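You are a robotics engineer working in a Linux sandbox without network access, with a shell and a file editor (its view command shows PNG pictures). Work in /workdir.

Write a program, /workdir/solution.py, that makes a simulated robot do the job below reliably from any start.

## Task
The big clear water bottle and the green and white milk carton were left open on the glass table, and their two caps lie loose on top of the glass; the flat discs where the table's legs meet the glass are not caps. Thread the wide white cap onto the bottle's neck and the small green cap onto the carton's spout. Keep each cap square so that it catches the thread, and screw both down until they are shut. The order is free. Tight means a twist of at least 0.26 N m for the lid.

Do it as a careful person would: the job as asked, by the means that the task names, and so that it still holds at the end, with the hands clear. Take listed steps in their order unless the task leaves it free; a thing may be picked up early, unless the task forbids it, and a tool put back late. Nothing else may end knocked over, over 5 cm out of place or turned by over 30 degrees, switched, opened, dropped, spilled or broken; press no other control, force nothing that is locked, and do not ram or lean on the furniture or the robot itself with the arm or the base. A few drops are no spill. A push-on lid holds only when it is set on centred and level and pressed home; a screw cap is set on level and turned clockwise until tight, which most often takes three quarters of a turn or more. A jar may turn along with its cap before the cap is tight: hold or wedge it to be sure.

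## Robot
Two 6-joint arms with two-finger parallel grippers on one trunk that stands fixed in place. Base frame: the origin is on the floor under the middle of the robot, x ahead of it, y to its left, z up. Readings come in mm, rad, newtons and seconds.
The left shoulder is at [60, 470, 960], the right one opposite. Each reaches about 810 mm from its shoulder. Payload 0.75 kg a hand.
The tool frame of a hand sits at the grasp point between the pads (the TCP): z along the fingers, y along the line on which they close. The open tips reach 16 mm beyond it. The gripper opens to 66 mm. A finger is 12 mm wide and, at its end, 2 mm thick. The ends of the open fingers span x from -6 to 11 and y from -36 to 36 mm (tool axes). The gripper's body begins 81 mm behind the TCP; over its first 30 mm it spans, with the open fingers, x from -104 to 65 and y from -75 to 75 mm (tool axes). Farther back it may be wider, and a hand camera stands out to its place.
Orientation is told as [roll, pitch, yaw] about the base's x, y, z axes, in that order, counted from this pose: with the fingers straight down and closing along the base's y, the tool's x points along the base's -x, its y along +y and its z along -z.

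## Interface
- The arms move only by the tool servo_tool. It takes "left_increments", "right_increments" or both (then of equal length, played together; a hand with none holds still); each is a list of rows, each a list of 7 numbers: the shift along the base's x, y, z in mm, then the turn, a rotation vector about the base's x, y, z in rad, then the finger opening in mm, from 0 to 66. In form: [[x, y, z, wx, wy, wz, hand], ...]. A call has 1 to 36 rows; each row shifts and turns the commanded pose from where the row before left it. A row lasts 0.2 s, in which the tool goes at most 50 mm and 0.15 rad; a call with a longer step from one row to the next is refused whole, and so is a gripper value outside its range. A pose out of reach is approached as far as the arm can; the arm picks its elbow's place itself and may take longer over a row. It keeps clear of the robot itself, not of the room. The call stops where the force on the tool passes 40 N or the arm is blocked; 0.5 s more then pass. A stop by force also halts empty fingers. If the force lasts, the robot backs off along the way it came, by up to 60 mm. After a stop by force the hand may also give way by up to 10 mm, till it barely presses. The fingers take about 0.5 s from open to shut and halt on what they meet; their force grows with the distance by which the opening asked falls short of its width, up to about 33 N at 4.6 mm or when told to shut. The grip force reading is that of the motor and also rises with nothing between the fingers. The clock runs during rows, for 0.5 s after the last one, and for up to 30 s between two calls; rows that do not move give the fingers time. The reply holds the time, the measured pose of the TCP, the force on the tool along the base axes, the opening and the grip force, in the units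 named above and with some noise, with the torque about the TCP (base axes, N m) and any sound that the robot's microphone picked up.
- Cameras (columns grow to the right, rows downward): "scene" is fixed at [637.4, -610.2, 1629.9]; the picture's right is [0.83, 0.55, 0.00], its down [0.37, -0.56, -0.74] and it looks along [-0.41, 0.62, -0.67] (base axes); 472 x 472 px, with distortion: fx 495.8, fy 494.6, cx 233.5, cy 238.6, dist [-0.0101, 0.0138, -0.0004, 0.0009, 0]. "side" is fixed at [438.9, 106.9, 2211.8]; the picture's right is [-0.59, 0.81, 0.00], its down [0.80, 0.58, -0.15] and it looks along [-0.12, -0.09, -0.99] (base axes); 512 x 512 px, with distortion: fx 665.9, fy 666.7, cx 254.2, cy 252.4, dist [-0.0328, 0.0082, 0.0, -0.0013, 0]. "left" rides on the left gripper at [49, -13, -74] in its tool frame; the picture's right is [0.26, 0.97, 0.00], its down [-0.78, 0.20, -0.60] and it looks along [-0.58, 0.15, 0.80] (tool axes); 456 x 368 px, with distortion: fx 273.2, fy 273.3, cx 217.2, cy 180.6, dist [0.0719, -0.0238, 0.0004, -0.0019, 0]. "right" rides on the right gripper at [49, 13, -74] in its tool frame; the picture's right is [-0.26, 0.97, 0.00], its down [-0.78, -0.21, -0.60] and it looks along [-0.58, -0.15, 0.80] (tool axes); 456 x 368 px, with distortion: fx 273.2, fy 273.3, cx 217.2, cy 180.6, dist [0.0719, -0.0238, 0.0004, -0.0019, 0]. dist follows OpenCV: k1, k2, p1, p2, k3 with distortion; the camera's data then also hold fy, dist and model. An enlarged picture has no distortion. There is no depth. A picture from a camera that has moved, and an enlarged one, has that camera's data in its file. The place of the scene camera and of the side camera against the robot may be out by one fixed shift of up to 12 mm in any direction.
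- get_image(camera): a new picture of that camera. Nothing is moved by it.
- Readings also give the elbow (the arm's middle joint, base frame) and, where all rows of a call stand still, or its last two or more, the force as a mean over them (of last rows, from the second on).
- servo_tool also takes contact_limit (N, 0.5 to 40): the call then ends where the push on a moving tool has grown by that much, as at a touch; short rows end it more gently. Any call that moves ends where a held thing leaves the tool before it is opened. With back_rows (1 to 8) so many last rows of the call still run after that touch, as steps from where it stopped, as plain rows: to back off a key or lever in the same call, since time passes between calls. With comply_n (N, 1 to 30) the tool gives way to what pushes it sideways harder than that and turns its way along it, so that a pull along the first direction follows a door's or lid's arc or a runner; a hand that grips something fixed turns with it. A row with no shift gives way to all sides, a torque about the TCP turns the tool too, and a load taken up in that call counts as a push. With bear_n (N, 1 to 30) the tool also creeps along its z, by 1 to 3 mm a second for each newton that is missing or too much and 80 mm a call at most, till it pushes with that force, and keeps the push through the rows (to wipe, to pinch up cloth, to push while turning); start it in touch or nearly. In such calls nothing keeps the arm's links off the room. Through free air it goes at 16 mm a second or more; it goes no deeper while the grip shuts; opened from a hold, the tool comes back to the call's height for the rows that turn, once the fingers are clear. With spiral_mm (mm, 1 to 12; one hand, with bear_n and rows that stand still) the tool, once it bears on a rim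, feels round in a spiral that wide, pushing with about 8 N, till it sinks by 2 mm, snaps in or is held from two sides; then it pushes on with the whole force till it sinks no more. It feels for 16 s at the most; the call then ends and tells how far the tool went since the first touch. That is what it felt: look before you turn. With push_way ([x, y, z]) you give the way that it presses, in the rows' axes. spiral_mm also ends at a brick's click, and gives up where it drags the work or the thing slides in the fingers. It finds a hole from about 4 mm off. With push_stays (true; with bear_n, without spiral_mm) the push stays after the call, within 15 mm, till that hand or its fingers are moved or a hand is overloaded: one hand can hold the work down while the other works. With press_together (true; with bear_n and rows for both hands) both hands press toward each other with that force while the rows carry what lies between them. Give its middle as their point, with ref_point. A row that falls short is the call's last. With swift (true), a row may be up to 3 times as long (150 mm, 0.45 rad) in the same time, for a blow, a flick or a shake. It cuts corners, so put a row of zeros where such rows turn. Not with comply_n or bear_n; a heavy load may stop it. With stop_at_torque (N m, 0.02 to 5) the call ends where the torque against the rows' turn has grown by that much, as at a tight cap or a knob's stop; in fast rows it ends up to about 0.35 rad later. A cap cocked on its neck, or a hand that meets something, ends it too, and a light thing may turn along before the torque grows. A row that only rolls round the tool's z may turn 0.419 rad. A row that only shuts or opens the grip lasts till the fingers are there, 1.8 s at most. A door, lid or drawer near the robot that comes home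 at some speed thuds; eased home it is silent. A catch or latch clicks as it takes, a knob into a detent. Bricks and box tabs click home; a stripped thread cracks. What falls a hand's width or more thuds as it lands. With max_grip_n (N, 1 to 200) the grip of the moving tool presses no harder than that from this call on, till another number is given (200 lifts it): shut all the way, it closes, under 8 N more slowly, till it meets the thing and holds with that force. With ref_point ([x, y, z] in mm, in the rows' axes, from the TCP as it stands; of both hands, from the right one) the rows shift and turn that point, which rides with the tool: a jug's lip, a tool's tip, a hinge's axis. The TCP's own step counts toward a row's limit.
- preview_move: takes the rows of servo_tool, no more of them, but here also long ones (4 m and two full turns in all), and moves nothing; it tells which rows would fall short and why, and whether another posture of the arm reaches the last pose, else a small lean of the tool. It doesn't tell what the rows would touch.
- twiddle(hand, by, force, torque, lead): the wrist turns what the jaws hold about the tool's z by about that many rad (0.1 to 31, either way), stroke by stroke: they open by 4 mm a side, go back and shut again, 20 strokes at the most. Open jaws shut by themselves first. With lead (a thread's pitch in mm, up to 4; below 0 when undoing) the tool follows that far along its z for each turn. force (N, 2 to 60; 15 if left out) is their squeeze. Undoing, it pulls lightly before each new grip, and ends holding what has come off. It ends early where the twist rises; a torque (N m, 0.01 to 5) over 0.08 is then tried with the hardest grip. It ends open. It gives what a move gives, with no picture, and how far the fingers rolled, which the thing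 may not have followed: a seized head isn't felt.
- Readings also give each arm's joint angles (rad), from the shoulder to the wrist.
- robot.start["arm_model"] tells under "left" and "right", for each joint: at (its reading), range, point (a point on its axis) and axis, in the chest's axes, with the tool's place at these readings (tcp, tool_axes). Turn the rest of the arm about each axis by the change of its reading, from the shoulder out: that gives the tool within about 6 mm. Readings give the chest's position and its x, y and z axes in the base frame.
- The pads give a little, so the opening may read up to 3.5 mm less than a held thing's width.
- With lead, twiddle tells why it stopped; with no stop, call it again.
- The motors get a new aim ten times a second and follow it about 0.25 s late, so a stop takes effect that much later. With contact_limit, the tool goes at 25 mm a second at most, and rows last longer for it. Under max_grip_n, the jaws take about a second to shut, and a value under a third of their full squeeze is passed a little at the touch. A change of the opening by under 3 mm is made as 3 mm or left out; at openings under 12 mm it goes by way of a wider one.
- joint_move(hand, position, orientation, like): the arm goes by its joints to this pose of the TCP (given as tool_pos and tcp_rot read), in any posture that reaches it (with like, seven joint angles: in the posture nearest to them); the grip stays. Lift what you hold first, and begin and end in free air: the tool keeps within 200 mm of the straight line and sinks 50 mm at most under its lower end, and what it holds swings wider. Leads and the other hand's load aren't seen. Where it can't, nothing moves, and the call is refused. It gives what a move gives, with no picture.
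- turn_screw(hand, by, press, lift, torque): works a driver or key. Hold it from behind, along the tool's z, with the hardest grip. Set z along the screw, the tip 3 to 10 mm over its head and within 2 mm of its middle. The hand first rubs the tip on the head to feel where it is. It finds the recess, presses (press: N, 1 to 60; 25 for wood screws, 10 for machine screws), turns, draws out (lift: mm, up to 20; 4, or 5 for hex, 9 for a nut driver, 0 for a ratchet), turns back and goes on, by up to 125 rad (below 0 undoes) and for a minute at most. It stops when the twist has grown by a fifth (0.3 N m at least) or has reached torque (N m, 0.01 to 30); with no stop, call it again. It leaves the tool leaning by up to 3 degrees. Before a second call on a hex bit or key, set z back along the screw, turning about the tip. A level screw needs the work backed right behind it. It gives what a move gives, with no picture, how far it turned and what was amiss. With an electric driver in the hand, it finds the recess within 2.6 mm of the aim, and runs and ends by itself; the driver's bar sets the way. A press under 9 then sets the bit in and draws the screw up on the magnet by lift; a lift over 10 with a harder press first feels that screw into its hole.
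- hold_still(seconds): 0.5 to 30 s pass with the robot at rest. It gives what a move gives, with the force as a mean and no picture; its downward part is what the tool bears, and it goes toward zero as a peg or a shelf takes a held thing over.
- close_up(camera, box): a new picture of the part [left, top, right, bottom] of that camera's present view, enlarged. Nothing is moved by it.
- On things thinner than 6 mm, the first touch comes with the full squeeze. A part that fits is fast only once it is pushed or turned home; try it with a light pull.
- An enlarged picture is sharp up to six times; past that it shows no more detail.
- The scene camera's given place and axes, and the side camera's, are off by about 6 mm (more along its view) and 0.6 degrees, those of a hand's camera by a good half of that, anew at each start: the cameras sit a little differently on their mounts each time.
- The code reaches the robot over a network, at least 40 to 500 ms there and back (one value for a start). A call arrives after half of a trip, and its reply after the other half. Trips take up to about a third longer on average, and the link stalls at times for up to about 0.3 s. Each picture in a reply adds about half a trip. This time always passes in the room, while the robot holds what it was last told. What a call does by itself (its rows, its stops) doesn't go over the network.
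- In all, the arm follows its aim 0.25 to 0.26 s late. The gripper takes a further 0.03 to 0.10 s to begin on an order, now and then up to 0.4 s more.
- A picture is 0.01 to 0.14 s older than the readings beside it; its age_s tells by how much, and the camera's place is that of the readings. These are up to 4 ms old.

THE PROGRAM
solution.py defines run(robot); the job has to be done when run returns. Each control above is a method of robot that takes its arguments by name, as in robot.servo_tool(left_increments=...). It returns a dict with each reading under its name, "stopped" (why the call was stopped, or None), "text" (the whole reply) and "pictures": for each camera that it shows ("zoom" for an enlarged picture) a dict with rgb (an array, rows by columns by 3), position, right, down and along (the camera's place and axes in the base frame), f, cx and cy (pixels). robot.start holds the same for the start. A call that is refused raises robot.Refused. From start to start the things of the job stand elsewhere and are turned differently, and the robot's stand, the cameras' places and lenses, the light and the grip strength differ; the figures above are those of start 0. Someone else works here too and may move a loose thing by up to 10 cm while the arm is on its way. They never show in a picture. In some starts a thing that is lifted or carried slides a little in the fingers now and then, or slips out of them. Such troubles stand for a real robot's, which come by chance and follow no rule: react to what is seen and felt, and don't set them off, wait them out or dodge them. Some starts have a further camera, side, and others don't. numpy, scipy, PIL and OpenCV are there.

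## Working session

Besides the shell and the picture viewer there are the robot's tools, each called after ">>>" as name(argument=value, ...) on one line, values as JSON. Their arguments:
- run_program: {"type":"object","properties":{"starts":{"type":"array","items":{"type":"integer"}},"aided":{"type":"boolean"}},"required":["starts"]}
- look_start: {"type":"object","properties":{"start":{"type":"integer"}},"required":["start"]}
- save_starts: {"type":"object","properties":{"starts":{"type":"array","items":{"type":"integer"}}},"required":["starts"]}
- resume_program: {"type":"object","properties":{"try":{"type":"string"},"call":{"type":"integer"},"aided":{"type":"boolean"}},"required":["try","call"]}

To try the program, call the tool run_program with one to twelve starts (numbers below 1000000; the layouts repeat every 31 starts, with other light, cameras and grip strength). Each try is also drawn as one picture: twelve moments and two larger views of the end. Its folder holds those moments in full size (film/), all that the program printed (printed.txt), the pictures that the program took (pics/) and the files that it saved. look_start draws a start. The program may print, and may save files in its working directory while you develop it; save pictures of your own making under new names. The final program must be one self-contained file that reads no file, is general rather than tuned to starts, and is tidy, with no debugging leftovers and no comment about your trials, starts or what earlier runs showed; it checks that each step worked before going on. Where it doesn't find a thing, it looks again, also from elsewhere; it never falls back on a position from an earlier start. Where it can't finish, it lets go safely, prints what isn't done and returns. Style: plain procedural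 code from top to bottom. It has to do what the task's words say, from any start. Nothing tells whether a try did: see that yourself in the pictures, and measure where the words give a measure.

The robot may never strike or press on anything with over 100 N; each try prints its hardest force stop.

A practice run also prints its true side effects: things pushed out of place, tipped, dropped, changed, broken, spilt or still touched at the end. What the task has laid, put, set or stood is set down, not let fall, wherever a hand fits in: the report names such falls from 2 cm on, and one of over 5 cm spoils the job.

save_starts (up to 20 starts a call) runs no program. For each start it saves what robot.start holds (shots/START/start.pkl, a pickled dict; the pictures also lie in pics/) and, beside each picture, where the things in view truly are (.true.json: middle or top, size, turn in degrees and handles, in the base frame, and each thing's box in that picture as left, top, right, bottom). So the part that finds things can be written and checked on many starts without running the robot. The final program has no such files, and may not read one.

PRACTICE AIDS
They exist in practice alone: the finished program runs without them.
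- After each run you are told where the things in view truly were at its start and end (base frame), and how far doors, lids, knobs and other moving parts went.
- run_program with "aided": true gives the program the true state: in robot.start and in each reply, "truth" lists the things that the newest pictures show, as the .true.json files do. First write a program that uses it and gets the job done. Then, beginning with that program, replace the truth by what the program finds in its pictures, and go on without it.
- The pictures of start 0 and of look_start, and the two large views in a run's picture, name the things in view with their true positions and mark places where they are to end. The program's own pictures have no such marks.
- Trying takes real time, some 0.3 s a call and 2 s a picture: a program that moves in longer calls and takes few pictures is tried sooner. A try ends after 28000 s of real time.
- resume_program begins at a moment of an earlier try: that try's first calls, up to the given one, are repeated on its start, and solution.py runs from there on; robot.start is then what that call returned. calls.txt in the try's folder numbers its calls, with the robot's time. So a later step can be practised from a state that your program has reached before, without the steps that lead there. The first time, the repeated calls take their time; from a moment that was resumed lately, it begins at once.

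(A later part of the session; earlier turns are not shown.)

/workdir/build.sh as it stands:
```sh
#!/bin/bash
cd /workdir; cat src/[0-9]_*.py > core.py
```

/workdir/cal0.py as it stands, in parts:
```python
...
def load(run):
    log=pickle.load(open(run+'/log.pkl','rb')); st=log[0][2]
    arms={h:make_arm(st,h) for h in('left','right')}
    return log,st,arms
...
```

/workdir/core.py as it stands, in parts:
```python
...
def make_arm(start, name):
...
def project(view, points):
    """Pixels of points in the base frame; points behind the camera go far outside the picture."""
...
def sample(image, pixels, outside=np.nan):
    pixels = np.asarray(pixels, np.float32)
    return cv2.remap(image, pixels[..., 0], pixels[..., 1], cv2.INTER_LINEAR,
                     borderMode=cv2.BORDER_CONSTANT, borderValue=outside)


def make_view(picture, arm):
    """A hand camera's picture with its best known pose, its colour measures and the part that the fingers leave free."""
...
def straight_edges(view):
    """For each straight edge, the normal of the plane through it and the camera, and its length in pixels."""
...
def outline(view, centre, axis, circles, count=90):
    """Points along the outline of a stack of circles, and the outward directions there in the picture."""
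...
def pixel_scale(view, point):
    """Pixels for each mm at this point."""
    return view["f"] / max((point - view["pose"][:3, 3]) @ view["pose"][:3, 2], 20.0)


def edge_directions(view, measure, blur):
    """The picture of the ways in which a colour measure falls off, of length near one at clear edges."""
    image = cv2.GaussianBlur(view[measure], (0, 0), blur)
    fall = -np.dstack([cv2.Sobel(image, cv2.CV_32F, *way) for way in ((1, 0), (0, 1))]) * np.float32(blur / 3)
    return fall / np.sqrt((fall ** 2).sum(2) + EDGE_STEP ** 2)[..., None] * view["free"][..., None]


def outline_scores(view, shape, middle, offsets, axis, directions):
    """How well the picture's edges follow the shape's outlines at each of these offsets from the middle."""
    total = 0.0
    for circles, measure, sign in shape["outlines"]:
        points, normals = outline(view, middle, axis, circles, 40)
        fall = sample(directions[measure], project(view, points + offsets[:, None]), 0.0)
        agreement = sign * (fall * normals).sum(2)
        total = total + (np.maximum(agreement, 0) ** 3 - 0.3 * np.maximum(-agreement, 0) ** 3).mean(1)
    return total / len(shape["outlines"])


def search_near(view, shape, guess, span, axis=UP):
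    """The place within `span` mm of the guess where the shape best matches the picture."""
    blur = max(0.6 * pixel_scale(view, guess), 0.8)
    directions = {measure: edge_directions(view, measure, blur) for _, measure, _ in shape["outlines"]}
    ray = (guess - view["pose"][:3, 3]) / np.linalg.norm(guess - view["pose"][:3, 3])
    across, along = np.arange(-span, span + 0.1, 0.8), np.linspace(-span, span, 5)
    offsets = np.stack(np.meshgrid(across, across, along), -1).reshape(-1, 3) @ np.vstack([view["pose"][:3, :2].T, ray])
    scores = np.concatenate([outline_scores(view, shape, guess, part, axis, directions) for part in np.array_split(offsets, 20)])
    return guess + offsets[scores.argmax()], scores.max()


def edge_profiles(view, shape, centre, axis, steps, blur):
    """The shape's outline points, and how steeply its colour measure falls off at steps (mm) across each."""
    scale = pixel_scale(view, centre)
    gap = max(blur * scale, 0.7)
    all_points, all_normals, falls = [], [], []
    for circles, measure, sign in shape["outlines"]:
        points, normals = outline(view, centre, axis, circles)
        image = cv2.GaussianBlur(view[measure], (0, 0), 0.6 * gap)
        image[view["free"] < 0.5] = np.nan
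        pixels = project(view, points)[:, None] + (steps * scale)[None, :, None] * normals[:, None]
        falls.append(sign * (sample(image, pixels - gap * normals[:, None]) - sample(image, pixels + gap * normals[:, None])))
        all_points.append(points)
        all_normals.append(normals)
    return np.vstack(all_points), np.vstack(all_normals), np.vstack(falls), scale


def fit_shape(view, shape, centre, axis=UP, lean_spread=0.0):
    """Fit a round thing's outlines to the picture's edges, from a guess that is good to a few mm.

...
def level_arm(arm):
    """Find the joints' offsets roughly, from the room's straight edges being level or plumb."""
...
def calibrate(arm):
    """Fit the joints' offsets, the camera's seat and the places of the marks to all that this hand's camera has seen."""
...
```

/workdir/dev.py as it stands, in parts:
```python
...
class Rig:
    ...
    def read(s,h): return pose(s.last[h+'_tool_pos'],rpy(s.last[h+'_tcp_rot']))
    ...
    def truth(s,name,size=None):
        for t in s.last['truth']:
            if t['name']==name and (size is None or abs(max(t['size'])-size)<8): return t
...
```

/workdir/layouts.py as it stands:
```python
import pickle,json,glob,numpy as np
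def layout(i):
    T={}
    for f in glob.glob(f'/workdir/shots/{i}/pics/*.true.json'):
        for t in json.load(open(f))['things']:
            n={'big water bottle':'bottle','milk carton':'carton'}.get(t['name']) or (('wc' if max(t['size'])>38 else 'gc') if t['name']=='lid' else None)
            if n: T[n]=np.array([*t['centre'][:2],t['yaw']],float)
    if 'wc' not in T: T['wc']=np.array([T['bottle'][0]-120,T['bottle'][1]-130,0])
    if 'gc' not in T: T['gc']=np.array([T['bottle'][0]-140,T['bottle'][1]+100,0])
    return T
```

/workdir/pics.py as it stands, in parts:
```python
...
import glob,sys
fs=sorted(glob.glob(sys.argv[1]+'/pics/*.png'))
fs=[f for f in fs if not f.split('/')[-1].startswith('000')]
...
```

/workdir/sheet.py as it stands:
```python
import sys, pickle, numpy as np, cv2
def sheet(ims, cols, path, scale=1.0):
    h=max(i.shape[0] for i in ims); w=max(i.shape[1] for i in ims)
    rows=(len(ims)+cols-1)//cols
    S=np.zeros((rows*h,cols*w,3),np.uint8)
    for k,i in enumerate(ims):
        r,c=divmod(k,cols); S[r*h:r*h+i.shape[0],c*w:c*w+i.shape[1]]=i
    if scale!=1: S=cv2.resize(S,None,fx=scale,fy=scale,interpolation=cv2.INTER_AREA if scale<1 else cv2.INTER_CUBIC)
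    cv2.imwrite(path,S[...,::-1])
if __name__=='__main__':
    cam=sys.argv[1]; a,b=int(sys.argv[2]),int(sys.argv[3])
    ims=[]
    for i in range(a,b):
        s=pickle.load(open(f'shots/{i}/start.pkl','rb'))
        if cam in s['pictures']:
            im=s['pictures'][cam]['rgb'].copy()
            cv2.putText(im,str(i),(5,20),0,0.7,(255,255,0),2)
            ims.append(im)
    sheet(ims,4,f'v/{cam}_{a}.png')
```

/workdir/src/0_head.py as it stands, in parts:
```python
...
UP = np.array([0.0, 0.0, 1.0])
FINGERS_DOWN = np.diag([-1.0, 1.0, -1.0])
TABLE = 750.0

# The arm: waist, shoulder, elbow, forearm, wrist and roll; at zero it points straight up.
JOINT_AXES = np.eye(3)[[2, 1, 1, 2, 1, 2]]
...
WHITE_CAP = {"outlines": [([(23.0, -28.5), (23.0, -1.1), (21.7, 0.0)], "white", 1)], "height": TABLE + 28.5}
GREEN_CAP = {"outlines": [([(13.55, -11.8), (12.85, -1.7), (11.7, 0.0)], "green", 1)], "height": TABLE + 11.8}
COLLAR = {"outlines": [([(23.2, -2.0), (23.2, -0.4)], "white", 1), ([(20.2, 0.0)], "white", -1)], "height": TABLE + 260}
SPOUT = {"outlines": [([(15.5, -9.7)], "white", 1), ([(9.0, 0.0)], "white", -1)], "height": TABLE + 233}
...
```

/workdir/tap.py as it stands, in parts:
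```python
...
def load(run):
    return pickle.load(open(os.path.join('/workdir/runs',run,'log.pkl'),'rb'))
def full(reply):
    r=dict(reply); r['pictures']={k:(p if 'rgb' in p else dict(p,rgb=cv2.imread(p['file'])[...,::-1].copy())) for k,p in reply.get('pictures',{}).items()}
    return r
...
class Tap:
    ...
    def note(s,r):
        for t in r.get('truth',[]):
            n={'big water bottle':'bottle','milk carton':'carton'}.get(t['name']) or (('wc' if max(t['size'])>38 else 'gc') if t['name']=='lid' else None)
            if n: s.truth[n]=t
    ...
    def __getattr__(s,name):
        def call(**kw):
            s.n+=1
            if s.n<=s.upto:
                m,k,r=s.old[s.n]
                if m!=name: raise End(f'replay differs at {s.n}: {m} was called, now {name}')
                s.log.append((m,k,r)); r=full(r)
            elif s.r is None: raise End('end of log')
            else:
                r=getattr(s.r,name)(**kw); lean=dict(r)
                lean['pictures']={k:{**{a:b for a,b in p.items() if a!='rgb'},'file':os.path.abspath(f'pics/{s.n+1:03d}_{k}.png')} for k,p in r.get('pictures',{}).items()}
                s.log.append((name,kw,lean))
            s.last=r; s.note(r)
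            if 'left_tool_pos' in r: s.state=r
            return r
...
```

>>> run_program(starts=[0], aided=true)

```text
start 0: the program ran to its end; ended at 56 s after 21 calls; force stops 0; side effects: none; picture: runs/010_start0/film.png
truly, at the start (base frame, mm): big water bottle middle [430.0, 0.0, 894.0], turned -90.0 degrees; milk carton middle [476.0, 197.0, 866.0], turned 40.0 degrees; lid middle [290.0, 100.0, 755.0], turned -90.0 degrees
truly, at the end (base frame, mm): big water bottle middle [430.0, 0.0, 894.0], turned -90.0 degrees; milk carton middle [476.0, 197.0, 866.0], turned 40.0 degrees
3 left 0 6.2 [-2.5  3.   9.8] [-13.17  12.15 -55.3   24.02  34.74  -4.82]
5 left 1 8.7 [ 5.  -4.9 -9.3] [ 6.   17.51  5.94 -6.08  0.73  0.55]
8 left 2 18.7 [-2.6  2.   0.8] [-10.89  -3.03  -5.33  26.7   15.98 -14.35]
10 left 3 22.0 [  3.7  -5.2 -12.4] [  0.62  13.09  21.35  -5.57 -18.86  -3.88]
13 right 0 33.5 [ 1.3  3.9 -8.5] [ 2.12 18.09 -2.44 -1.26 12.41 -2.43]
15 right 1 36.1 [-0.3 -2.   7.5] [ -1.4    9.08 -37.39  -1.89  18.34   2.2 ]
18 right 2 46.0 [ 0.5 -0.8 -1.7] [  7.29   4.19  -3.47 -19.84   9.81  15.94]
20 right 3 49.4 [ 2.9  0.8 -8.1] [-2.48  8.49 11.09 -1.7  -2.4  -2.71]
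```

>>> run_program(starts=[1,2,5,6,8,12,18,26,27,29,30], aided=true)

```text
start 1: the program ran to its end; ended at 59 s after 21 calls; force stops 0; side effects: none; picture: runs/011_start1/film.png
truly, at the start (base frame, mm): big water bottle middle [430.0, -50.0, 894.0], turned -90.0 degrees; milk carton middle [480.0, 134.0, 866.0], turned 97.0 degrees; lid middle [310.0, -180.0, 764.0], turned -90.0 degrees; lid middle [290.0, 50.0, 755.0], turned -90.0 degrees
truly, at the end (base frame, mm): big water bottle middle [430.0, -50.0, 894.0], turned -90.0 degrees; milk carton middle [480.0, 134.0, 866.0], turned 97.0 degrees
3 left 0 8.4 [-0.7 -2.7 -1.6] [-16.84  26.98 -40.64  27.03  34.37 -12.56]
5 left 1 10.9 [0.5 1.4 2.2] [ 0.49  0.13 -7.16  5.2   2.74  0.01]
8 left 2 20.9 [-0.8 -0.1  0.7] [ -9.27   4.42 -11.49  16.68  14.89 -10.59]
10 left 3 24.2 [ 1.9 -1.3 -9.5] [  0.48   0.46  29.51   1.39 -14.72  -0.21]
13 right 0 35.7 [ 2.5  3.1 -6.7] [  0.41  24.99 -20.03  -4.73  23.82  -1.52]
15 right 1 38.2 [-0.9 -1.   3.9] [ -1.24   4.27 -19.68   3.2   11.4    2.15]
18 right 2 48.2 [ 1.  -3.8  0.3] [  2.08   5.65 -12.09 -25.23  16.23   4.76]
20 right 3 51.5 [ 1.3  4.8 -5.7] [ 4.13 15.56 -5.4   0.99 -1.36  7.78]

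start 2: the program ran to its end; ended at 57 s after 21 calls; force stops 0; side effects: none; picture: runs/011_start2/film.png
truly, at the start (base frame, mm): big water bottle middle [430.0, 50.0, 894.0], turned -90.0 degrees; milk carton middle [383.0, 202.0, 866.0], turned 17.0 degrees; lid middle [290.0, 150.0, 755.0], turned -90.0 degrees
truly, at the end (base frame, mm): big water bottle middle [430.0, 50.0, 894.0], turned -90.0 degrees; milk carton middle [383.0, 202.0, 866.0], turned 17.0 degrees
3 left 0 6.4 [ 0.7 -6.6 -7.2] [-16.71  40.81 -42.82  24.17  37.19 -13.7 ]
5 left 1 9.0 [-0.6  5.8  8.3] [  4.89  -6.35 -19.18   5.02   8.57   0.94]
8 left 2 19.0 [-0.7  0.6  0.4] [-2.73 -1.09 -1.42  7.16  3.7  -0.15]
10 left 3 22.4 [ 2.2 -3.  -9.5] [-2.28 14.17  6.37  3.72  0.04 -1.93]
13 right 0 34.0 [ 3.   6.  -7.4] [ -1.19  28.43 -18.7    3.3   13.56   0.21]
15 right 1 36.6 [-0.6 -3.9  5.5] [  8.08  -3.52 -14.32 -24.92   8.17   6.63]
18 right 2 46.6 [-0.7 -2.2  1.3] [-5.2  -5.11  2.27  0.92 -1.95 -0.89]
20 right 3 50.0 [  2.4   3.5 -12. ] [ 2.15 17.23  8.47 -2.44  1.61  0.62]

start 5: the program ran to its end; ended at 58 s after 21 calls; force stops 0; side effects: none; picture: runs/011_start5/film.png
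truly, at the start (base frame, mm): big water bottle middle [480.0, 0.0, 894.0], turned -90.0 degrees; milk carton middle [331.0, 195.0, 866.0], turned 5.0 degrees; lid middle [340.0, 100.0, 755.0], turned -90.0 degrees
truly, at the end (base frame, mm): big water bottle middle [480.0, 0.0, 894.0], turned -90.0 degrees; milk carton middle [331.0, 195.0, 866.0], turned 5.0 degrees
3 left 0 6.3 [ 0.4 -0.3  0.5] [-14.26  25.2  -46.16  31.82  39.19  -7.77]
5 left 1 8.9 [ 0.  -1.2  1.4] [-0.05  3.23 -6.42 -3.45 -1.8  -0.44]
8 left 2 19.0 [-0.3  2.   0.4] [-4.19  2.45 -8.19 17.91 12.92 -7.42]
10 left 3 22.5 [  3.1   0.5 -11. ] [  9.88  -2.25  37.85 -11.86 -16.64   9.17]
13 right 0 34.2 [ 0.2  6.  -8.3] [ 11.6   22.64  -8.43 -12.15  12.     8.07]
15 right 1 36.8 [ 0.3 -3.2  4.5] [ -8.18   2.29 -20.1    5.5   13.58  -2.32]
18 right 2 46.9 [ 1.3 -2.8  2.8] [  5.22  10.97 -25.02 -27.14  21.47   6.1 ]
20 right 3 50.4 [ 1.1  2.4 -8.5] [  1.58   3.36  21.78   0.09 -11.07   4.98]

start 6: the program ran to its end; ended at 61 s after 21 calls; force stops 0; side effects: none; picture: runs/011_start6/film.png
truly, at the start (base frame, mm): big water bottle middle [462.0, 80.0, 894.0], turned -178.0 degrees; milk carton middle [436.0, 249.0, 866.0], turned 18.0 degrees; lid middle [290.0, 100.0, 755.0], turned -90.0 degrees
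truly, at the end (base frame, mm): big water bottle middle [462.0, 80.0, 894.0], turned -178.0 degrees; milk carton middle [436.0, 249.0, 866.0], turned 18.0 degrees
3 left 0 6.6 [ 1.6 -5.9 -7. ] [ -8.84  39.52 -41.49  12.62  36.17  -5.09]
5 left 1 9.6 [-1.2  3.   6.9] [ -5.     2.58 -27.59  13.75  15.34  -7.76]
8 left 2 20.3 [0.6 1.9 0.3] [ -1.77   5.68 -11.28  14.29  13.89  -7.52]
10 left 3 24.1 [ 0.5 -4.2 -8.7] [-7.08 12.75  6.35  5.55 -0.64 -0.92]
13 right 0 36.2 [ 4.2  3.2 -8.6] [ -4.82  24.77 -12.84  -0.68  19.43  -2.61]
15 right 1 39.2 [-3.1 -2.8  6.8] [  7.1  -11.1   -4.74  -9.52  -4.34   0.67]
18 right 2 49.9 [0.6 0.1 0.6] [  5.67   4.16  -7.   -12.27   4.64  13.37]
20 right 3 53.6 [  1.5   3.1 -10. ] [ 1.07  7.47 19.66  2.27 -9.18 -5.17]

start 8: the program ran to its end; ended at 68 s after 21 calls; force stops 0; side effects: none; picture: runs/011_start8/film.png
truly, at the start (base frame, mm): big water bottle middle [430.0, -50.0, 894.0], turned -90.0 degrees; milk carton middle [317.0, 179.0, 866.0], turned 152.0 degrees; lid middle [310.0, -180.0, 764.0], turned -90.0 degrees; lid middle [290.0, 50.0, 755.0], turned -90.0 degrees
truly, at the end (base frame, mm): big water bottle middle [430.0, -50.0, 894.0], turned -90.0 degrees; milk carton middle [317.0, 179.0, 866.0], turned 152.0 degrees
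3 left 0 9.2 [ 1.  -2.6  1.5] [-16.3   26.92 -46.98  33.68  27.77  -9.62]
5 left 1 12.8 [-0.1  0.9 -0.5] [ 5.56  3.62 -7.55 -8.77 12.4   8.6 ]
8 left 2 24.1 [0.3 4.1 0. ] [ -3.08  -0.81  -2.    27.42   7.32 -13.8 ]
10 left 3 28.4 [ 0.8 -5.6 -7.5] [-4.11 19.54 -7.48 -5.6   3.57 -6.34]
13 right 0 41.2 [ 2.6  5.3 -6.5] [  8.57  48.03 -58.51 -17.89  50.19  -2.48]
15 right 1 44.8 [-0.6 -2.4  4.8] [-4.49 -7.65 -2.21  4.28 -6.29  1.09]
18 right 2 56.1 [ 0.1 -3.8  0.1] [  1.3   -0.91  -2.32 -21.87   7.6    8.08]
20 right 3 60.3 [ 0.8  4.5 -6.8] [ 2.9  15.78 -3.84  4.95  2.3   4.79]

start 12: the program ran to its end; ended at 60 s after 21 calls; force stops 0; side effects: none; picture: runs/011_start12/film.png
truly, at the start (base frame, mm): big water bottle middle [430.0, 50.0, 894.0], turned -90.0 degrees; milk carton middle [525.0, 255.0, 866.0], turned 171.0 degrees; lid middle [290.0, 150.0, 755.0], turned -90.0 degrees
truly, at the end (base frame, mm): big water bottle middle [430.0, 50.0, 894.0], turned -90.0 degrees; milk carton middle [525.0, 255.0, 866.0], turned 171.0 degrees
3 left 0 6.6 [ 2.7 -4.1 -5.9] [ -6.27  38.3  -44.35  16.06  39.73   0.4 ]
5 left 1 9.4 [-1.   0.6  4.4] [ -8.23  -2.8   -7.03  13.99  -4.26 -13.38]
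8 left 2 19.9 [-1.9  2.5  1.5] [  0.84   0.22 -11.4    6.99  19.33  -3.55]
10 left 3 23.6 [ 0.9 -3.  -9.8] [ -3.65  -0.6   33.41   2.4  -20.25  -1.5 ]
13 right 0 35.6 [ 1.8  4.9 -6.5] [  7.55  32.24 -31.11 -13.    28.39   9.53]
15 right 1 38.5 [-0.1 -2.5  3.8] [-11.59  -4.28  -5.67  15.98   0.11 -10.77]
18 right 2 48.9 [-0.1 -3.6  1.2] [  5.18   5.69 -16.79 -28.2   22.64  14.52]
20 right 3 52.6 [ 2.   5.9 -6.9] [  1.91  27.69 -22.63   7.77  11.16  -2.86]

start 18: the program ran to its end; ended at 56 s after 21 calls; force stops 0; side effects: none; picture: runs/011_start18/film.png
truly, at the start (base frame, mm): big water bottle middle [448.0, 51.0, 894.0], turned 85.0 degrees; milk carton middle [387.0, 217.0, 866.0], turned -148.0 degrees; lid middle [290.0, 50.0, 755.0], turned -90.0 degrees
truly, at the end (base frame, mm): big water bottle middle [448.0, 51.0, 894.0], turned 85.0 degrees; milk carton middle [387.0, 217.0, 866.0], turned -148.0 degrees
3 left 0 6.2 [ 2.  -6.1 -5.6] [-12.42  44.75 -53.95  21.77  41.69  -4.51]
5 left 1 8.7 [-1.   4.8  7.9] [  3.82  -5.22 -18.92   2.53   7.72  -1.32]
8 left 2 18.8 [-0.5  1.   0.3] [-3.88  2.56 -7.68 11.86 11.9  -6.86]
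10 left 3 22.1 [  1.7  -2.6 -10.5] [-1.88  7.8  19.98  2.22 -7.28  2.79]
13 right 0 33.6 [ 1.6  5.4 -6.3] [  1.01  27.33 -21.99   3.31  17.95   0.21]
15 right 1 36.1 [ 1.1 -3.4  4. ] [  0.18   1.12 -16.05 -14.86  10.13   0.51]
18 right 2 46.0 [-0.2 -2.   0.4] [  3.78  -2.01   0.13 -17.34   1.98  10.36]
20 right 3 49.4 [ 0.8  2.8 -6.8] [ 2.82  7.35  9.73 -0.59 -4.4   3.48]

start 26: the program ran to its end; ended at 61 s after 21 calls; force stops 0; side effects: none; picture: runs/011_start26/film.png
truly, at the start (base frame, mm): big water bottle middle [430.0, 0.0, 894.0], turned -90.0 degrees; milk carton middle [372.0, 165.0, 866.0], turned 76.0 degrees; lid middle [310.0, -130.0, 764.0], turned -90.0 degrees; lid middle [290.0, 100.0, 755.0], turned -90.0 degrees
truly, at the end (base frame, mm): big water bottle middle [430.0, 0.0, 894.0], turned -90.0 degrees; milk carton middle [372.0, 165.0, 866.0], turned 76.0 degrees
3 left 0 8.6 [-0.4 -3.3 -1.1] [-13.73  32.61 -50.9   20.28  39.41 -13.87]
5 left 1 11.3 [0.1 1.5 2. ] [ 1.19 -0.22 -6.89  2.48  4.3   4.35]
8 left 2 21.6 [-0.7  3.1  0.4] [ 1.52  1.94 -9.57 11.01 17.52 -7.34]
10 left 3 25.2 [ 1.5 -5.4 -8.4] [ -7.69  25.24 -15.18   6.78  11.11  -3.04]
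13 right 0 37.0 [ 6.2  5.2 -8.2] [ -6.72  38.46 -33.29  -0.65  26.22  -4.81]
15 right 1 39.8 [-1.5 -6.3  7.2] [ -4.64 -12.39  -8.23  -3.31   4.62  -4.95]
18 right 2 50.0 [-2.   1.5  1.2] [ 17.18  -4.97   2.8  -23.41  -2.78  21.1 ]
20 right 3 53.6 [  2.7   4.  -11. ] [  0.25  16.72   7.72   2.95  -2.59 -10.7 ]

start 27: the program ran to its end; ended at 63 s after 21 calls; force stops 0; side effects: none; picture: runs/011_start27/film.png
truly, at the start (base frame, mm): big water bottle middle [430.0, 0.0, 894.0], turned -90.0 degrees; milk carton middle [444.0, 128.0, 866.0], turned 10.0 degrees; lid middle [310.0, -130.0, 764.0], turned -90.0 degrees; lid middle [290.0, 100.0, 755.0], turned -90.0 degrees
truly, at the end (base frame, mm): big water bottle middle [430.0, 0.0, 894.0], turned -90.0 degrees; milk carton middle [444.0, 128.0, 866.0], turned 10.0 degrees
3 left 0 9.1 [-4.4  4.7 10.3] [-16.91   4.43 -47.54  27.32  35.46 -11.47]
5 left 1 12.0 [  4.6  -6.3 -11.4] [ 3.82 16.79 14.23 -7.46 -4.05  3.84]
8 left 2 22.6 [-0.2  2.7  2.1] [ -6.62   5.57 -17.77  26.44  19.82 -14.02]
10 left 3 26.3 [ 3.4 -6.3 -8.4] [ -2.4   29.31 -19.28  -2.7    6.04  -0.03]
13 right 0 38.4 [ 2.6  5.2 -5.9] [  4.68  41.63 -48.61  -9.62  39.83  -0.59]
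15 right 1 41.3 [-0.7 -3.8  4. ] [-12.    -9.91   0.57  15.35  -2.   -12.29]
18 right 2 51.8 [ 0.7 -1.1  0.1] [ 10.38   9.68 -16.88 -27.94  20.38  21.13]
20 right 3 55.7 [ 0.6  2.2 -8.8] [ 1.77  3.05 22.29  0.78 -8.68 -0.59]

start 29: the program ran to its end; ended at 61 s after 21 calls; force stops 0; side effects: none; picture: runs/011_start29/film.png
truly, at the start (base frame, mm): big water bottle middle [491.0, 150.0, 894.0], turned 160.0 degrees; milk carton middle [332.0, 225.0, 866.0], turned 150.0 degrees; lid middle [290.0, 150.0, 755.0], turned -90.0 degrees
truly, at the end (base frame, mm): big water bottle middle [491.0, 150.0, 894.0], turned 160.0 degrees; milk carton middle [332.0, 225.0, 866.0], turned 150.0 degrees
3 left 0 6.7 [ 0.1 -7.2 -7.1] [-17.78  36.75 -35.14  22.46  28.88 -11.3 ]
5 left 1 9.6 [-1.2  2.5  4.6] [-4.19 -5.18 -7.42 10.72  1.38 -2.93]
8 left 2 20.2 [1.7 4.4 3.2] [ 16.44  11.78 -28.03  -7.94  24.44   3.13]
10 left 3 24.0 [ 5.4 -2.7 -9. ] [ 0.44 22.99 -8.04  9.64  3.17  4.85]
13 right 0 36.2 [ 2.   5.6 -9.7] [ 4.65 20.13  0.77 -5.93  5.74  9.99]
15 right 1 39.1 [-0.2 -4.   8.3] [ -2.57   8.36 -41.81  -5.89  25.56  -8.42]
18 right 2 49.7 [-0.1  0.1  0.2] [ 10.84   5.5  -10.46 -21.32  12.94  24.03]
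20 right 3 53.5 [  1.4   5.4 -11.5] [  8.22  10.34  21.44  -7.77 -14.71   1.88]

start 30: the program ran to its end; ended at 65 s after 21 calls; force stops 0; side effects: none; picture: runs/011_start30/film.png
truly, at the start (base frame, mm): big water bottle middle [430.0, -50.0, 894.0], turned -90.0 degrees; milk carton middle [409.0, 188.0, 866.0], turned -47.0 degrees; lid middle [310.0, -180.0, 764.0], turned -90.0 degrees; lid middle [290.0, 50.0, 755.0], turned -90.0 degrees
truly, at the end (base frame, mm): big water bottle middle [430.0, -50.0, 894.0], turned -90.0 degrees; milk carton middle [409.0, 188.0, 866.0], turned -47.0 degrees
3 left 0 8.8 [-0.2 -2.4 -1.7] [-15.96  28.89 -43.94  28.03  37.79 -10.21]
5 left 1 12.0 [1.4 2.5 2.5] [ 7.75 -0.35 -7.84 -2.27  3.69  1.61]
8 left 2 22.9 [0.1 0.7 0.1] [-13.25   3.94  -7.67  30.65  10.27 -14.7 ]
10 left 3 26.9 [-0.7 -3.5 -7.5] [-5.61  2.77 19.39 -0.25 -9.43 -4.6 ]
13 right 0 39.5 [ 2.5  4.7 -8.8] [  5.73  24.33 -10.36 -12.59  15.66  -1.56]
15 right 1 42.7 [-2.4 -2.3  6.6] [  2.04   1.78 -25.86  -0.97  15.12   6.65]
18 right 2 53.6 [ 1.9 -2.   1.9] [ -2.03   9.47 -18.05  -9.68  12.48   1.13]
20 right 3 57.7 [ 0.3  5.3 -8.1] [ 8.37 19.22 -6.26 -4.39  6.35  5.22]
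```

```bash
cd /workdir && cat > ps.py <<'EOF'
from sheet import *
import glob
ims=[]
for run in sys.argv[2:]:
    fs=sorted(glob.glob('runs/'+run+'/pics/*.png')); fs=[f for f in fs if not f.split('/')[-1].startswith('000')]
    for f in eval('fs['+sys.argv[1]+']'):
        im=cv2.imread(f)[...,::-1].copy(); cv2.putText(im,f.split('/')[-1][:-4],(3,14),0,0.5,(255,255,0),1); ims.append(im)
sheet(ims,4,'v/a.png'); print(len(ims))
EOF
python ps.py 0:4 011_start1 011_start29 011_start18
```

```text
12
```

View /workdir/v/a.png

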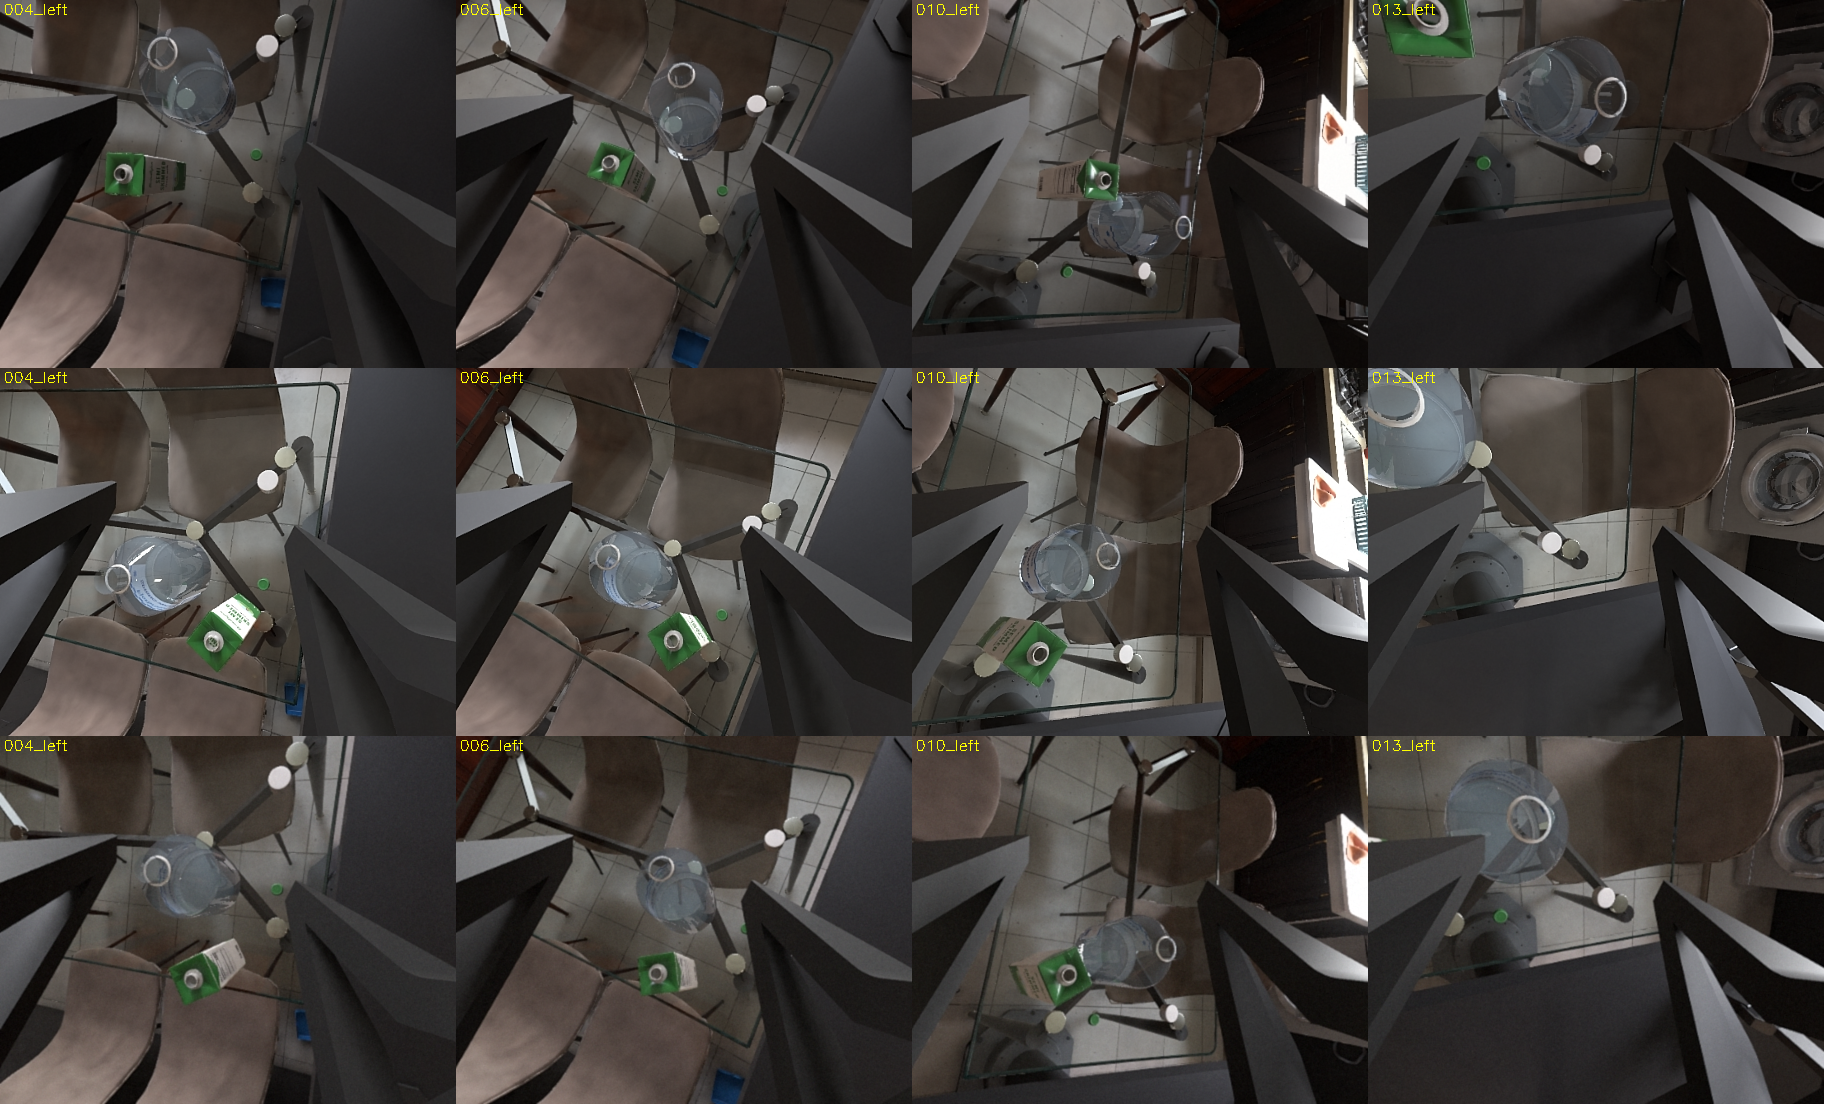

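```bash
cd /workdir && python - <<'EOF'
s=open('src/2_vision.py').read()
a=s.index('def outline_scores'); b=s.index('def edge_profiles')
s=s[:a]+'''def outline_scores(view, shape, middle, offsets, axis, directions):
    """How well the picture's edges follow the shape's outlines at each of these small offsets from the middle."""
    shifts = project(view, middle + offsets) - project(view, middle)
    total = 0.0
    for circles, measure, sign in shape["outlines"]:
        points, normals = outline(view, middle, axis, circles, 36)
        fall = sample(directions[measure], project(view, points) + shifts[:, None], 0.0)
        agreement = sign * (fall[..., 0] * normals[:, 0] + fall[..., 1] * normals[:, 1])
        total = total + (agreement ** 2 * np.maximum(agreement, 0.3 * agreement)).mean(1)
    return total / len(shape["outlines"])


def square_grid(steps, first, second):
    return (steps[:, None, None] * first + steps[None, :, None] * second).reshape(-1, 3)


def search_near(view, shape, guess, span, axis=UP):
    """The place within `span` mm of the guess where the shape best matches the picture, and its score."""
    blur = max(0.6 * pixel_scale(view, guess), 0.8)
    directions = {measure: edge_directions(view, measure, blur) for _, measure, _ in shape["outlines"]}
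    ray = (guess - view["pose"][:3, 3]) / np.linalg.norm(guess - view["pose"][:3, 3])
    offsets = square_grid(np.arange(-span, span + 0.1, 0.7), *view["pose"][:3, :2].T)
    middles = guess + np.linspace(-span, span, 9)[:, None] * ray
    scores = np.array([outline_scores(view, shape, middle, offsets, axis, directions) for middle in middles])
    depth, across = np.unravel_index(scores.argmax(), scores.shape)
    return middles[depth] + offsets[across], scores.max()


def table_scores(view, shape, height):
    """How well the shape matches the picture at this height over each cell of the table."""
    directions = {measure: edge_directions(view, measure, 0.8) for _, measure, _ in shape["outlines"]}
    offsets = square_grid(CELL * np.arange(-10, 11), *np.eye(3)[:2])
    scores = np.zeros(CELLS, np.float32)
    for row in range(10, CELLS[0], 21):
        for column in range(10, CELLS[1], 21):
            middle = np.r_[TABLE_CORNER + CELL * np.array([row, column]), height]
            if np.all(np.abs(project(view, middle) - [view["cx"], view["cy"]]) < 1.15 * np.array([view["cx"], view["cy"]])):
                block = outline_scores(view, shape, middle, offsets, UP, directions)
                scores[row - 10:row + 11, column - 10:column + 11] = block.reshape(21, 21)
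    return scores


def search_table(views, shape, height):
    """The likeliest places of the shape at this height, with their scores, the best first."""
    near = cv2.getStructuringElement(cv2.MORPH_ELLIPSE, (9, 9))
    total = sum(cv2.GaussianBlur(cv2.dilate(np.maximum(table_scores(view, shape, height), 0) ** 2, near), (0, 0), 1.5) for view in views)
    found = []
    for _ in range(3):
        cell = np.unravel_index(total.argmax(), total.shape)
        found.append((np.r_[TABLE_CORNER + CELL * np.array(cell), height], float(total[cell])))
        cv2.circle(total, (int(cell[1]), int(cell[0])), 15, 0.0, -1)
    return found


'''+s[b:]
open('src/2_vision.py','w').write(s)
s=open('src/0_head.py').read()
s=s.replace("TABLE = 750.0\n","TABLE = 750.0\nTABLE_CORNER, CELL, CELLS = np.array([180.0, -400.0]), 2.0, (252, 420)\n")
open('src/0_head.py','w').write(s)
EOF
./build.sh
cat > det.py <<'EOF'
from core import *
from tap import *
from layouts import layout
import glob,time,sys
SH={'wc':WHITE_CAP,'gc':GREEN_CAP,'bottle':COLLAR,'carton':SPOUT}
for run in sorted(glob.glob('runs/01[01]_*')):
    log=load(run[5:]); st=log[0][2]; R=Tap(None,run[5:]); [R.note(r) for m,k,r in log]
    for h in('left','right'):
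        arm=make_arm(st,h); pics=[full(r)['pictures'][h] for m,k,r in log if m=='get_image' and k['camera']==h][:3]
        for p in [st['pictures'][h]]+pics: v=make_view(p,arm); arm['views'].append({'angles':v['angles'],'edges':straight_edges(v)})
        t0=time.process_time(); level_arm(arm); calibrate(arm); views=[make_view(p,arm) for p in pics]; out=''
        for n,sh in SH.items():
            f=search_table(views,sh,sh['height']); t=np.array(R.truth[n]['centre'][:2])
            d=[np.hypot(*(p[:2]-t)) for p,s in f]
            out+=f' | {n} '+' '.join(f'{s:.2f}'+(f'*{dd:<2.0f}' if dd<25 else '   ') for (p,s),dd in zip(f[:2],d))
        print(f'{run[14:]:2s}',h[0],f'{time.process_time()-t0:.1f}',out)
EOF
python det.py
```

```text
[ WARN:0@0.161] global loadsave.cpp:275 findDecoder imread_('/workdir/runs/010_start0/pics/009_left.png'): can't open/read file: check file path/integrity
Traceback (most recent call last):
  File "/workdir/det.py", line 9, in <module>
    arm=make_arm(st,h); pics=[full(r)['pictures'][h] for m,k,r in log if m=='get_image' and k['camera']==h][:3]
                              ~~~~^^^
  File "/workdir/tap.py", line 7, in full
    r=dict(reply); r['pictures']={k:(p if 'rgb' in p else dict(p,rgb=cv2.imread(p['file'])[...,::-1].copy())) for k,p in reply.get('pictures',{}).items()}
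                                                                     ~~~~~~~~~~~~~~~~~~~~~^^^^^^^^^^
TypeError: 'NoneType' object is not subscriptable
```

```bash
cd /workdir && python - <<'EOF'
s=open('tap.py').read()
s=s.replace("dict(p,rgb=cv2.imread(p['file'])[...,::-1].copy())","dict(p,rgb=cv2.imdecode(p['png'],1))")
s=s.replace("'file':os.path.abspath(f'pics/{s.n+1:03d}_{k}.png')","'png':cv2.imencode('.png',p['rgb'])[1]")
open('tap.py','w').write(s)
import glob,pickle,cv2
for run in glob.glob('runs/01[01]_*'):
    log=pickle.load(open(run+'/log.pkl','rb')); fs=[f for f in sorted(glob.glob(run+'/pics/*.png')) if '/000' not in f]
    for m,k,r in log[1:]:
        for p in r['pictures'].values(): p['png']=cv2.imencode('.png',cv2.imread(fs.pop(0))[...,::-1])[1]
    pickle.dump(log,open(run+'/log.pkl','wb'))
EOF
cat runs/010_start0/calls.txt | head -12; python det.py
```

```text
1 2.0 s servo_tool
2 6.2 s servo_tool
3 6.2 s get_image
4 8.7 s servo_tool
5 8.8 s get_image
6 16.7 s servo_tool
7 18.7 s servo_tool
8 18.7 s get_image
9 22.0 s servo_tool
10 22.1 s get_image
11 28.9 s servo_tool
12 33.5 s servo_toolTraceback (most recent call last):
  File "/workdir/det.py", line 13, in <module>
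    f=search_table(views,sh,sh['height']); t=np.array(R.truth[n]['centre'][:2])
                                                      ~~~~~~~^^^
KeyError: 'wc'
```

```bash
cd /workdir && python - <<'EOF'
from tap import *
log=load('010_start0')
for m,k,r in log[:8]: print(m,[(t['name'],t['centre']) for t in r.get('truth',[])])
EOF
sed -i "s/t=np.array(R.truth\[n\]\['centre'\]\[:2\])/t=np.array(R.truth[n]['centre'][:2]) if n in R.truth else np.zeros(2)/; s/    for h in('left','right'):/    print(R.tr('wc','gc'))\n    for h in('left','right'):/" det.py; python det.py
```

```text
start [('big water bottle', [430.0, 0.0, 894.0]), ('milk carton', [476.0, 197.0, 866.0]), ('lid', [290.0, 100.0, 755.0])]
servo_tool [('big water bottle', [430.0, 0.0, 894.0]), ('milk carton', [476.0, 197.0, 866.0]), ('lid', [290.0, 100.0, 755.0])]
servo_tool [('big water bottle', [430.0, 0.0, 894.0]), ('milk carton', [476.0, 197.0, 866.0])]
get_image [('big water bottle', [430.0, 0.0, 894.0]), ('milk carton', [476.0, 197.0, 866.0])]
servo_tool [('big water bottle', [430.0, 0.0, 894.0]), ('milk carton', [476.0, 197.0, 866.0])]
get_image [('big water bottle', [430.0, 0.0, 894.0]), ('milk carton', [476.0, 197.0, 866.0])]
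servo_tool [('big water bottle', [430.0, 0.0, 894.0]), ('milk carton', [476.0, 197.0, 866.0])]
servo_tool [('big water bottle', [430.0, 0.0, 894.0]), ('milk carton', [476.0, 197.0, 866.0])]
gc[290, 100, 755] y-90 t0
0  l 2.2  | wc 1.83    1.61    | gc 2.18*16 0.39    | bottle 0.99*16 0.18    | carton 0.88*18 0.39   
0  r 2.1  | wc 2.81    0.93    | gc 2.19*6  0.30    | bottle 1.02*7  0.11    | carton 0.26    0.26   
wc[310, -180, 764] y-90 t0 gc[290, 50, 755] y-90 t0
1  l 2.2  | wc 1.94*8  1.39    | gc 2.22*7  0.29    | bottle 1.00*10 0.13    | carton 1.01*10 0.37   
1  r 2.3  | wc 2.82*4  1.42    | gc 2.16*6  0.40    | bottle 0.46*6  0.13    | carton 0.46*8  0.28   
gc[290, 150, 755] y-90 t0
12 l 2.4  | wc 1.73    1.50    | gc 2.14*11 0.46    | bottle 1.02*13 0.12    | carton 0.87*13 0.32   
12 r 2.2  | wc 2.78    1.64    | gc 2.25*6  0.66    | bottle 0.98*8  0.10    | carton 0.29    0.25   
gc[290, 50, 755] y-90 t0
18 l 2.3  | wc 1.76    1.65    | gc 1.54*3  0.29    | bottle 1.03*1  0.16    | carton 1.47*3  0.33   
18 r 2.2  | wc 2.79    1.00    | gc 2.20*7  0.43    | bottle 0.72*8  0.11    | carton 0.28    0.26   
gc[290, 150, 755] y-90 t0
2  l 2.2  | wc 1.68    1.12    | gc 2.25*3  0.44    | bottle 1.08*6  0.16    | carton 1.49*4  0.38   
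2  r 2.3  | wc 2.80    0.76    | gc 2.29*2  0.41    | bottle 0.81*2  0.12    | carton 0.26    0.25   
wc[310, -130, 764] y-90 t0 gc[290, 100, 755] y-90 t0
26 l 2.4  | wc 2.24*6  1.21    | gc 2.13*2  0.36    | bottle 0.98*2  0.15    | carton 1.26*1  0.36   
26 r 2.4  | wc 2.80*15 1.18    | gc 2.39*11 0.40    | bottle 0.67*12 0.18    | carton 0.84*7  0.26   
wc[310, -130, 764] y-90 t0 gc[290, 100, 755] y-90 t0
27 l 2.3  | wc 2.10*4  0.67    | gc 2.30*4  0.35    | bottle 1.32*6  0.19    | carton 1.09*6  0.37   
27 r 2.3  | wc 2.84*7  0.74    | gc 2.24*8  0.41    | bottle 0.73*4  0.13    | carton 0.67*6  0.28   
gc[290, 150, 755] y-90 t0
29 l 2.3  | wc 1.44    0.92    | gc 1.53*11 0.33    | bottle 0.69*7  0.13    | carton 1.78*7  0.30   
29 r 2.0  | wc 2.78    1.02    | gc 2.22*14 0.82    | bottle 0.23*12 0.13    | carton 0.31    0.29   
wc[310, -180, 764] y-90 t0 gc[290, 50, 755] y-90 t0
30 l 2.2  | wc 1.85*14 0.90    | gc 1.86*2  0.43    | bottle 0.97*4  0.16    | carton 1.36*1  0.44   
30 r 2.1  | wc 2.82*2  0.66    | gc 2.17*3  0.88    | bottle 0.62*3  0.13    | carton 0.33    0.30   
gc[340, 100, 755] y-90 t0
5  l 2.2  | wc 2.21    0.99    | gc 1.54*13 0.31    | bottle 1.00*10 0.14    | carton 1.67*8  0.40   
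5  r 2.1  | wc 2.81    1.88    | gc 2.26*2  0.83    | bottle 0.81*2  0.12    | carton 0.27    0.27   
gc[290, 100, 755] y-90 t0
6  l 2.1  | wc 1.79    0.70    | gc 1.02*20 0.33    | bottle 0.85*21 0.20    | carton 1.06*21 0.30   
6  r 2.1  | wc 2.78    0.79    | gc 2.13*10 0.40    | bottle 0.71*18 0.13    | carton 0.36*12 0.26   
wc[310, -180, 764] y-90 t0 gc[290, 50, 755] y-90 t0
8  l 2.1  | wc 2.09*17 1.01    | gc 1.53*14 0.61    | bottle 1.11*14 0.14    | carton 1.99*13 0.39   
8  r 2.2  | wc 2.84*11 0.77    | gc 2.20*11 0.73    | bottle 0.90*11 0.18    | carton 0.79*9  0.29   
```

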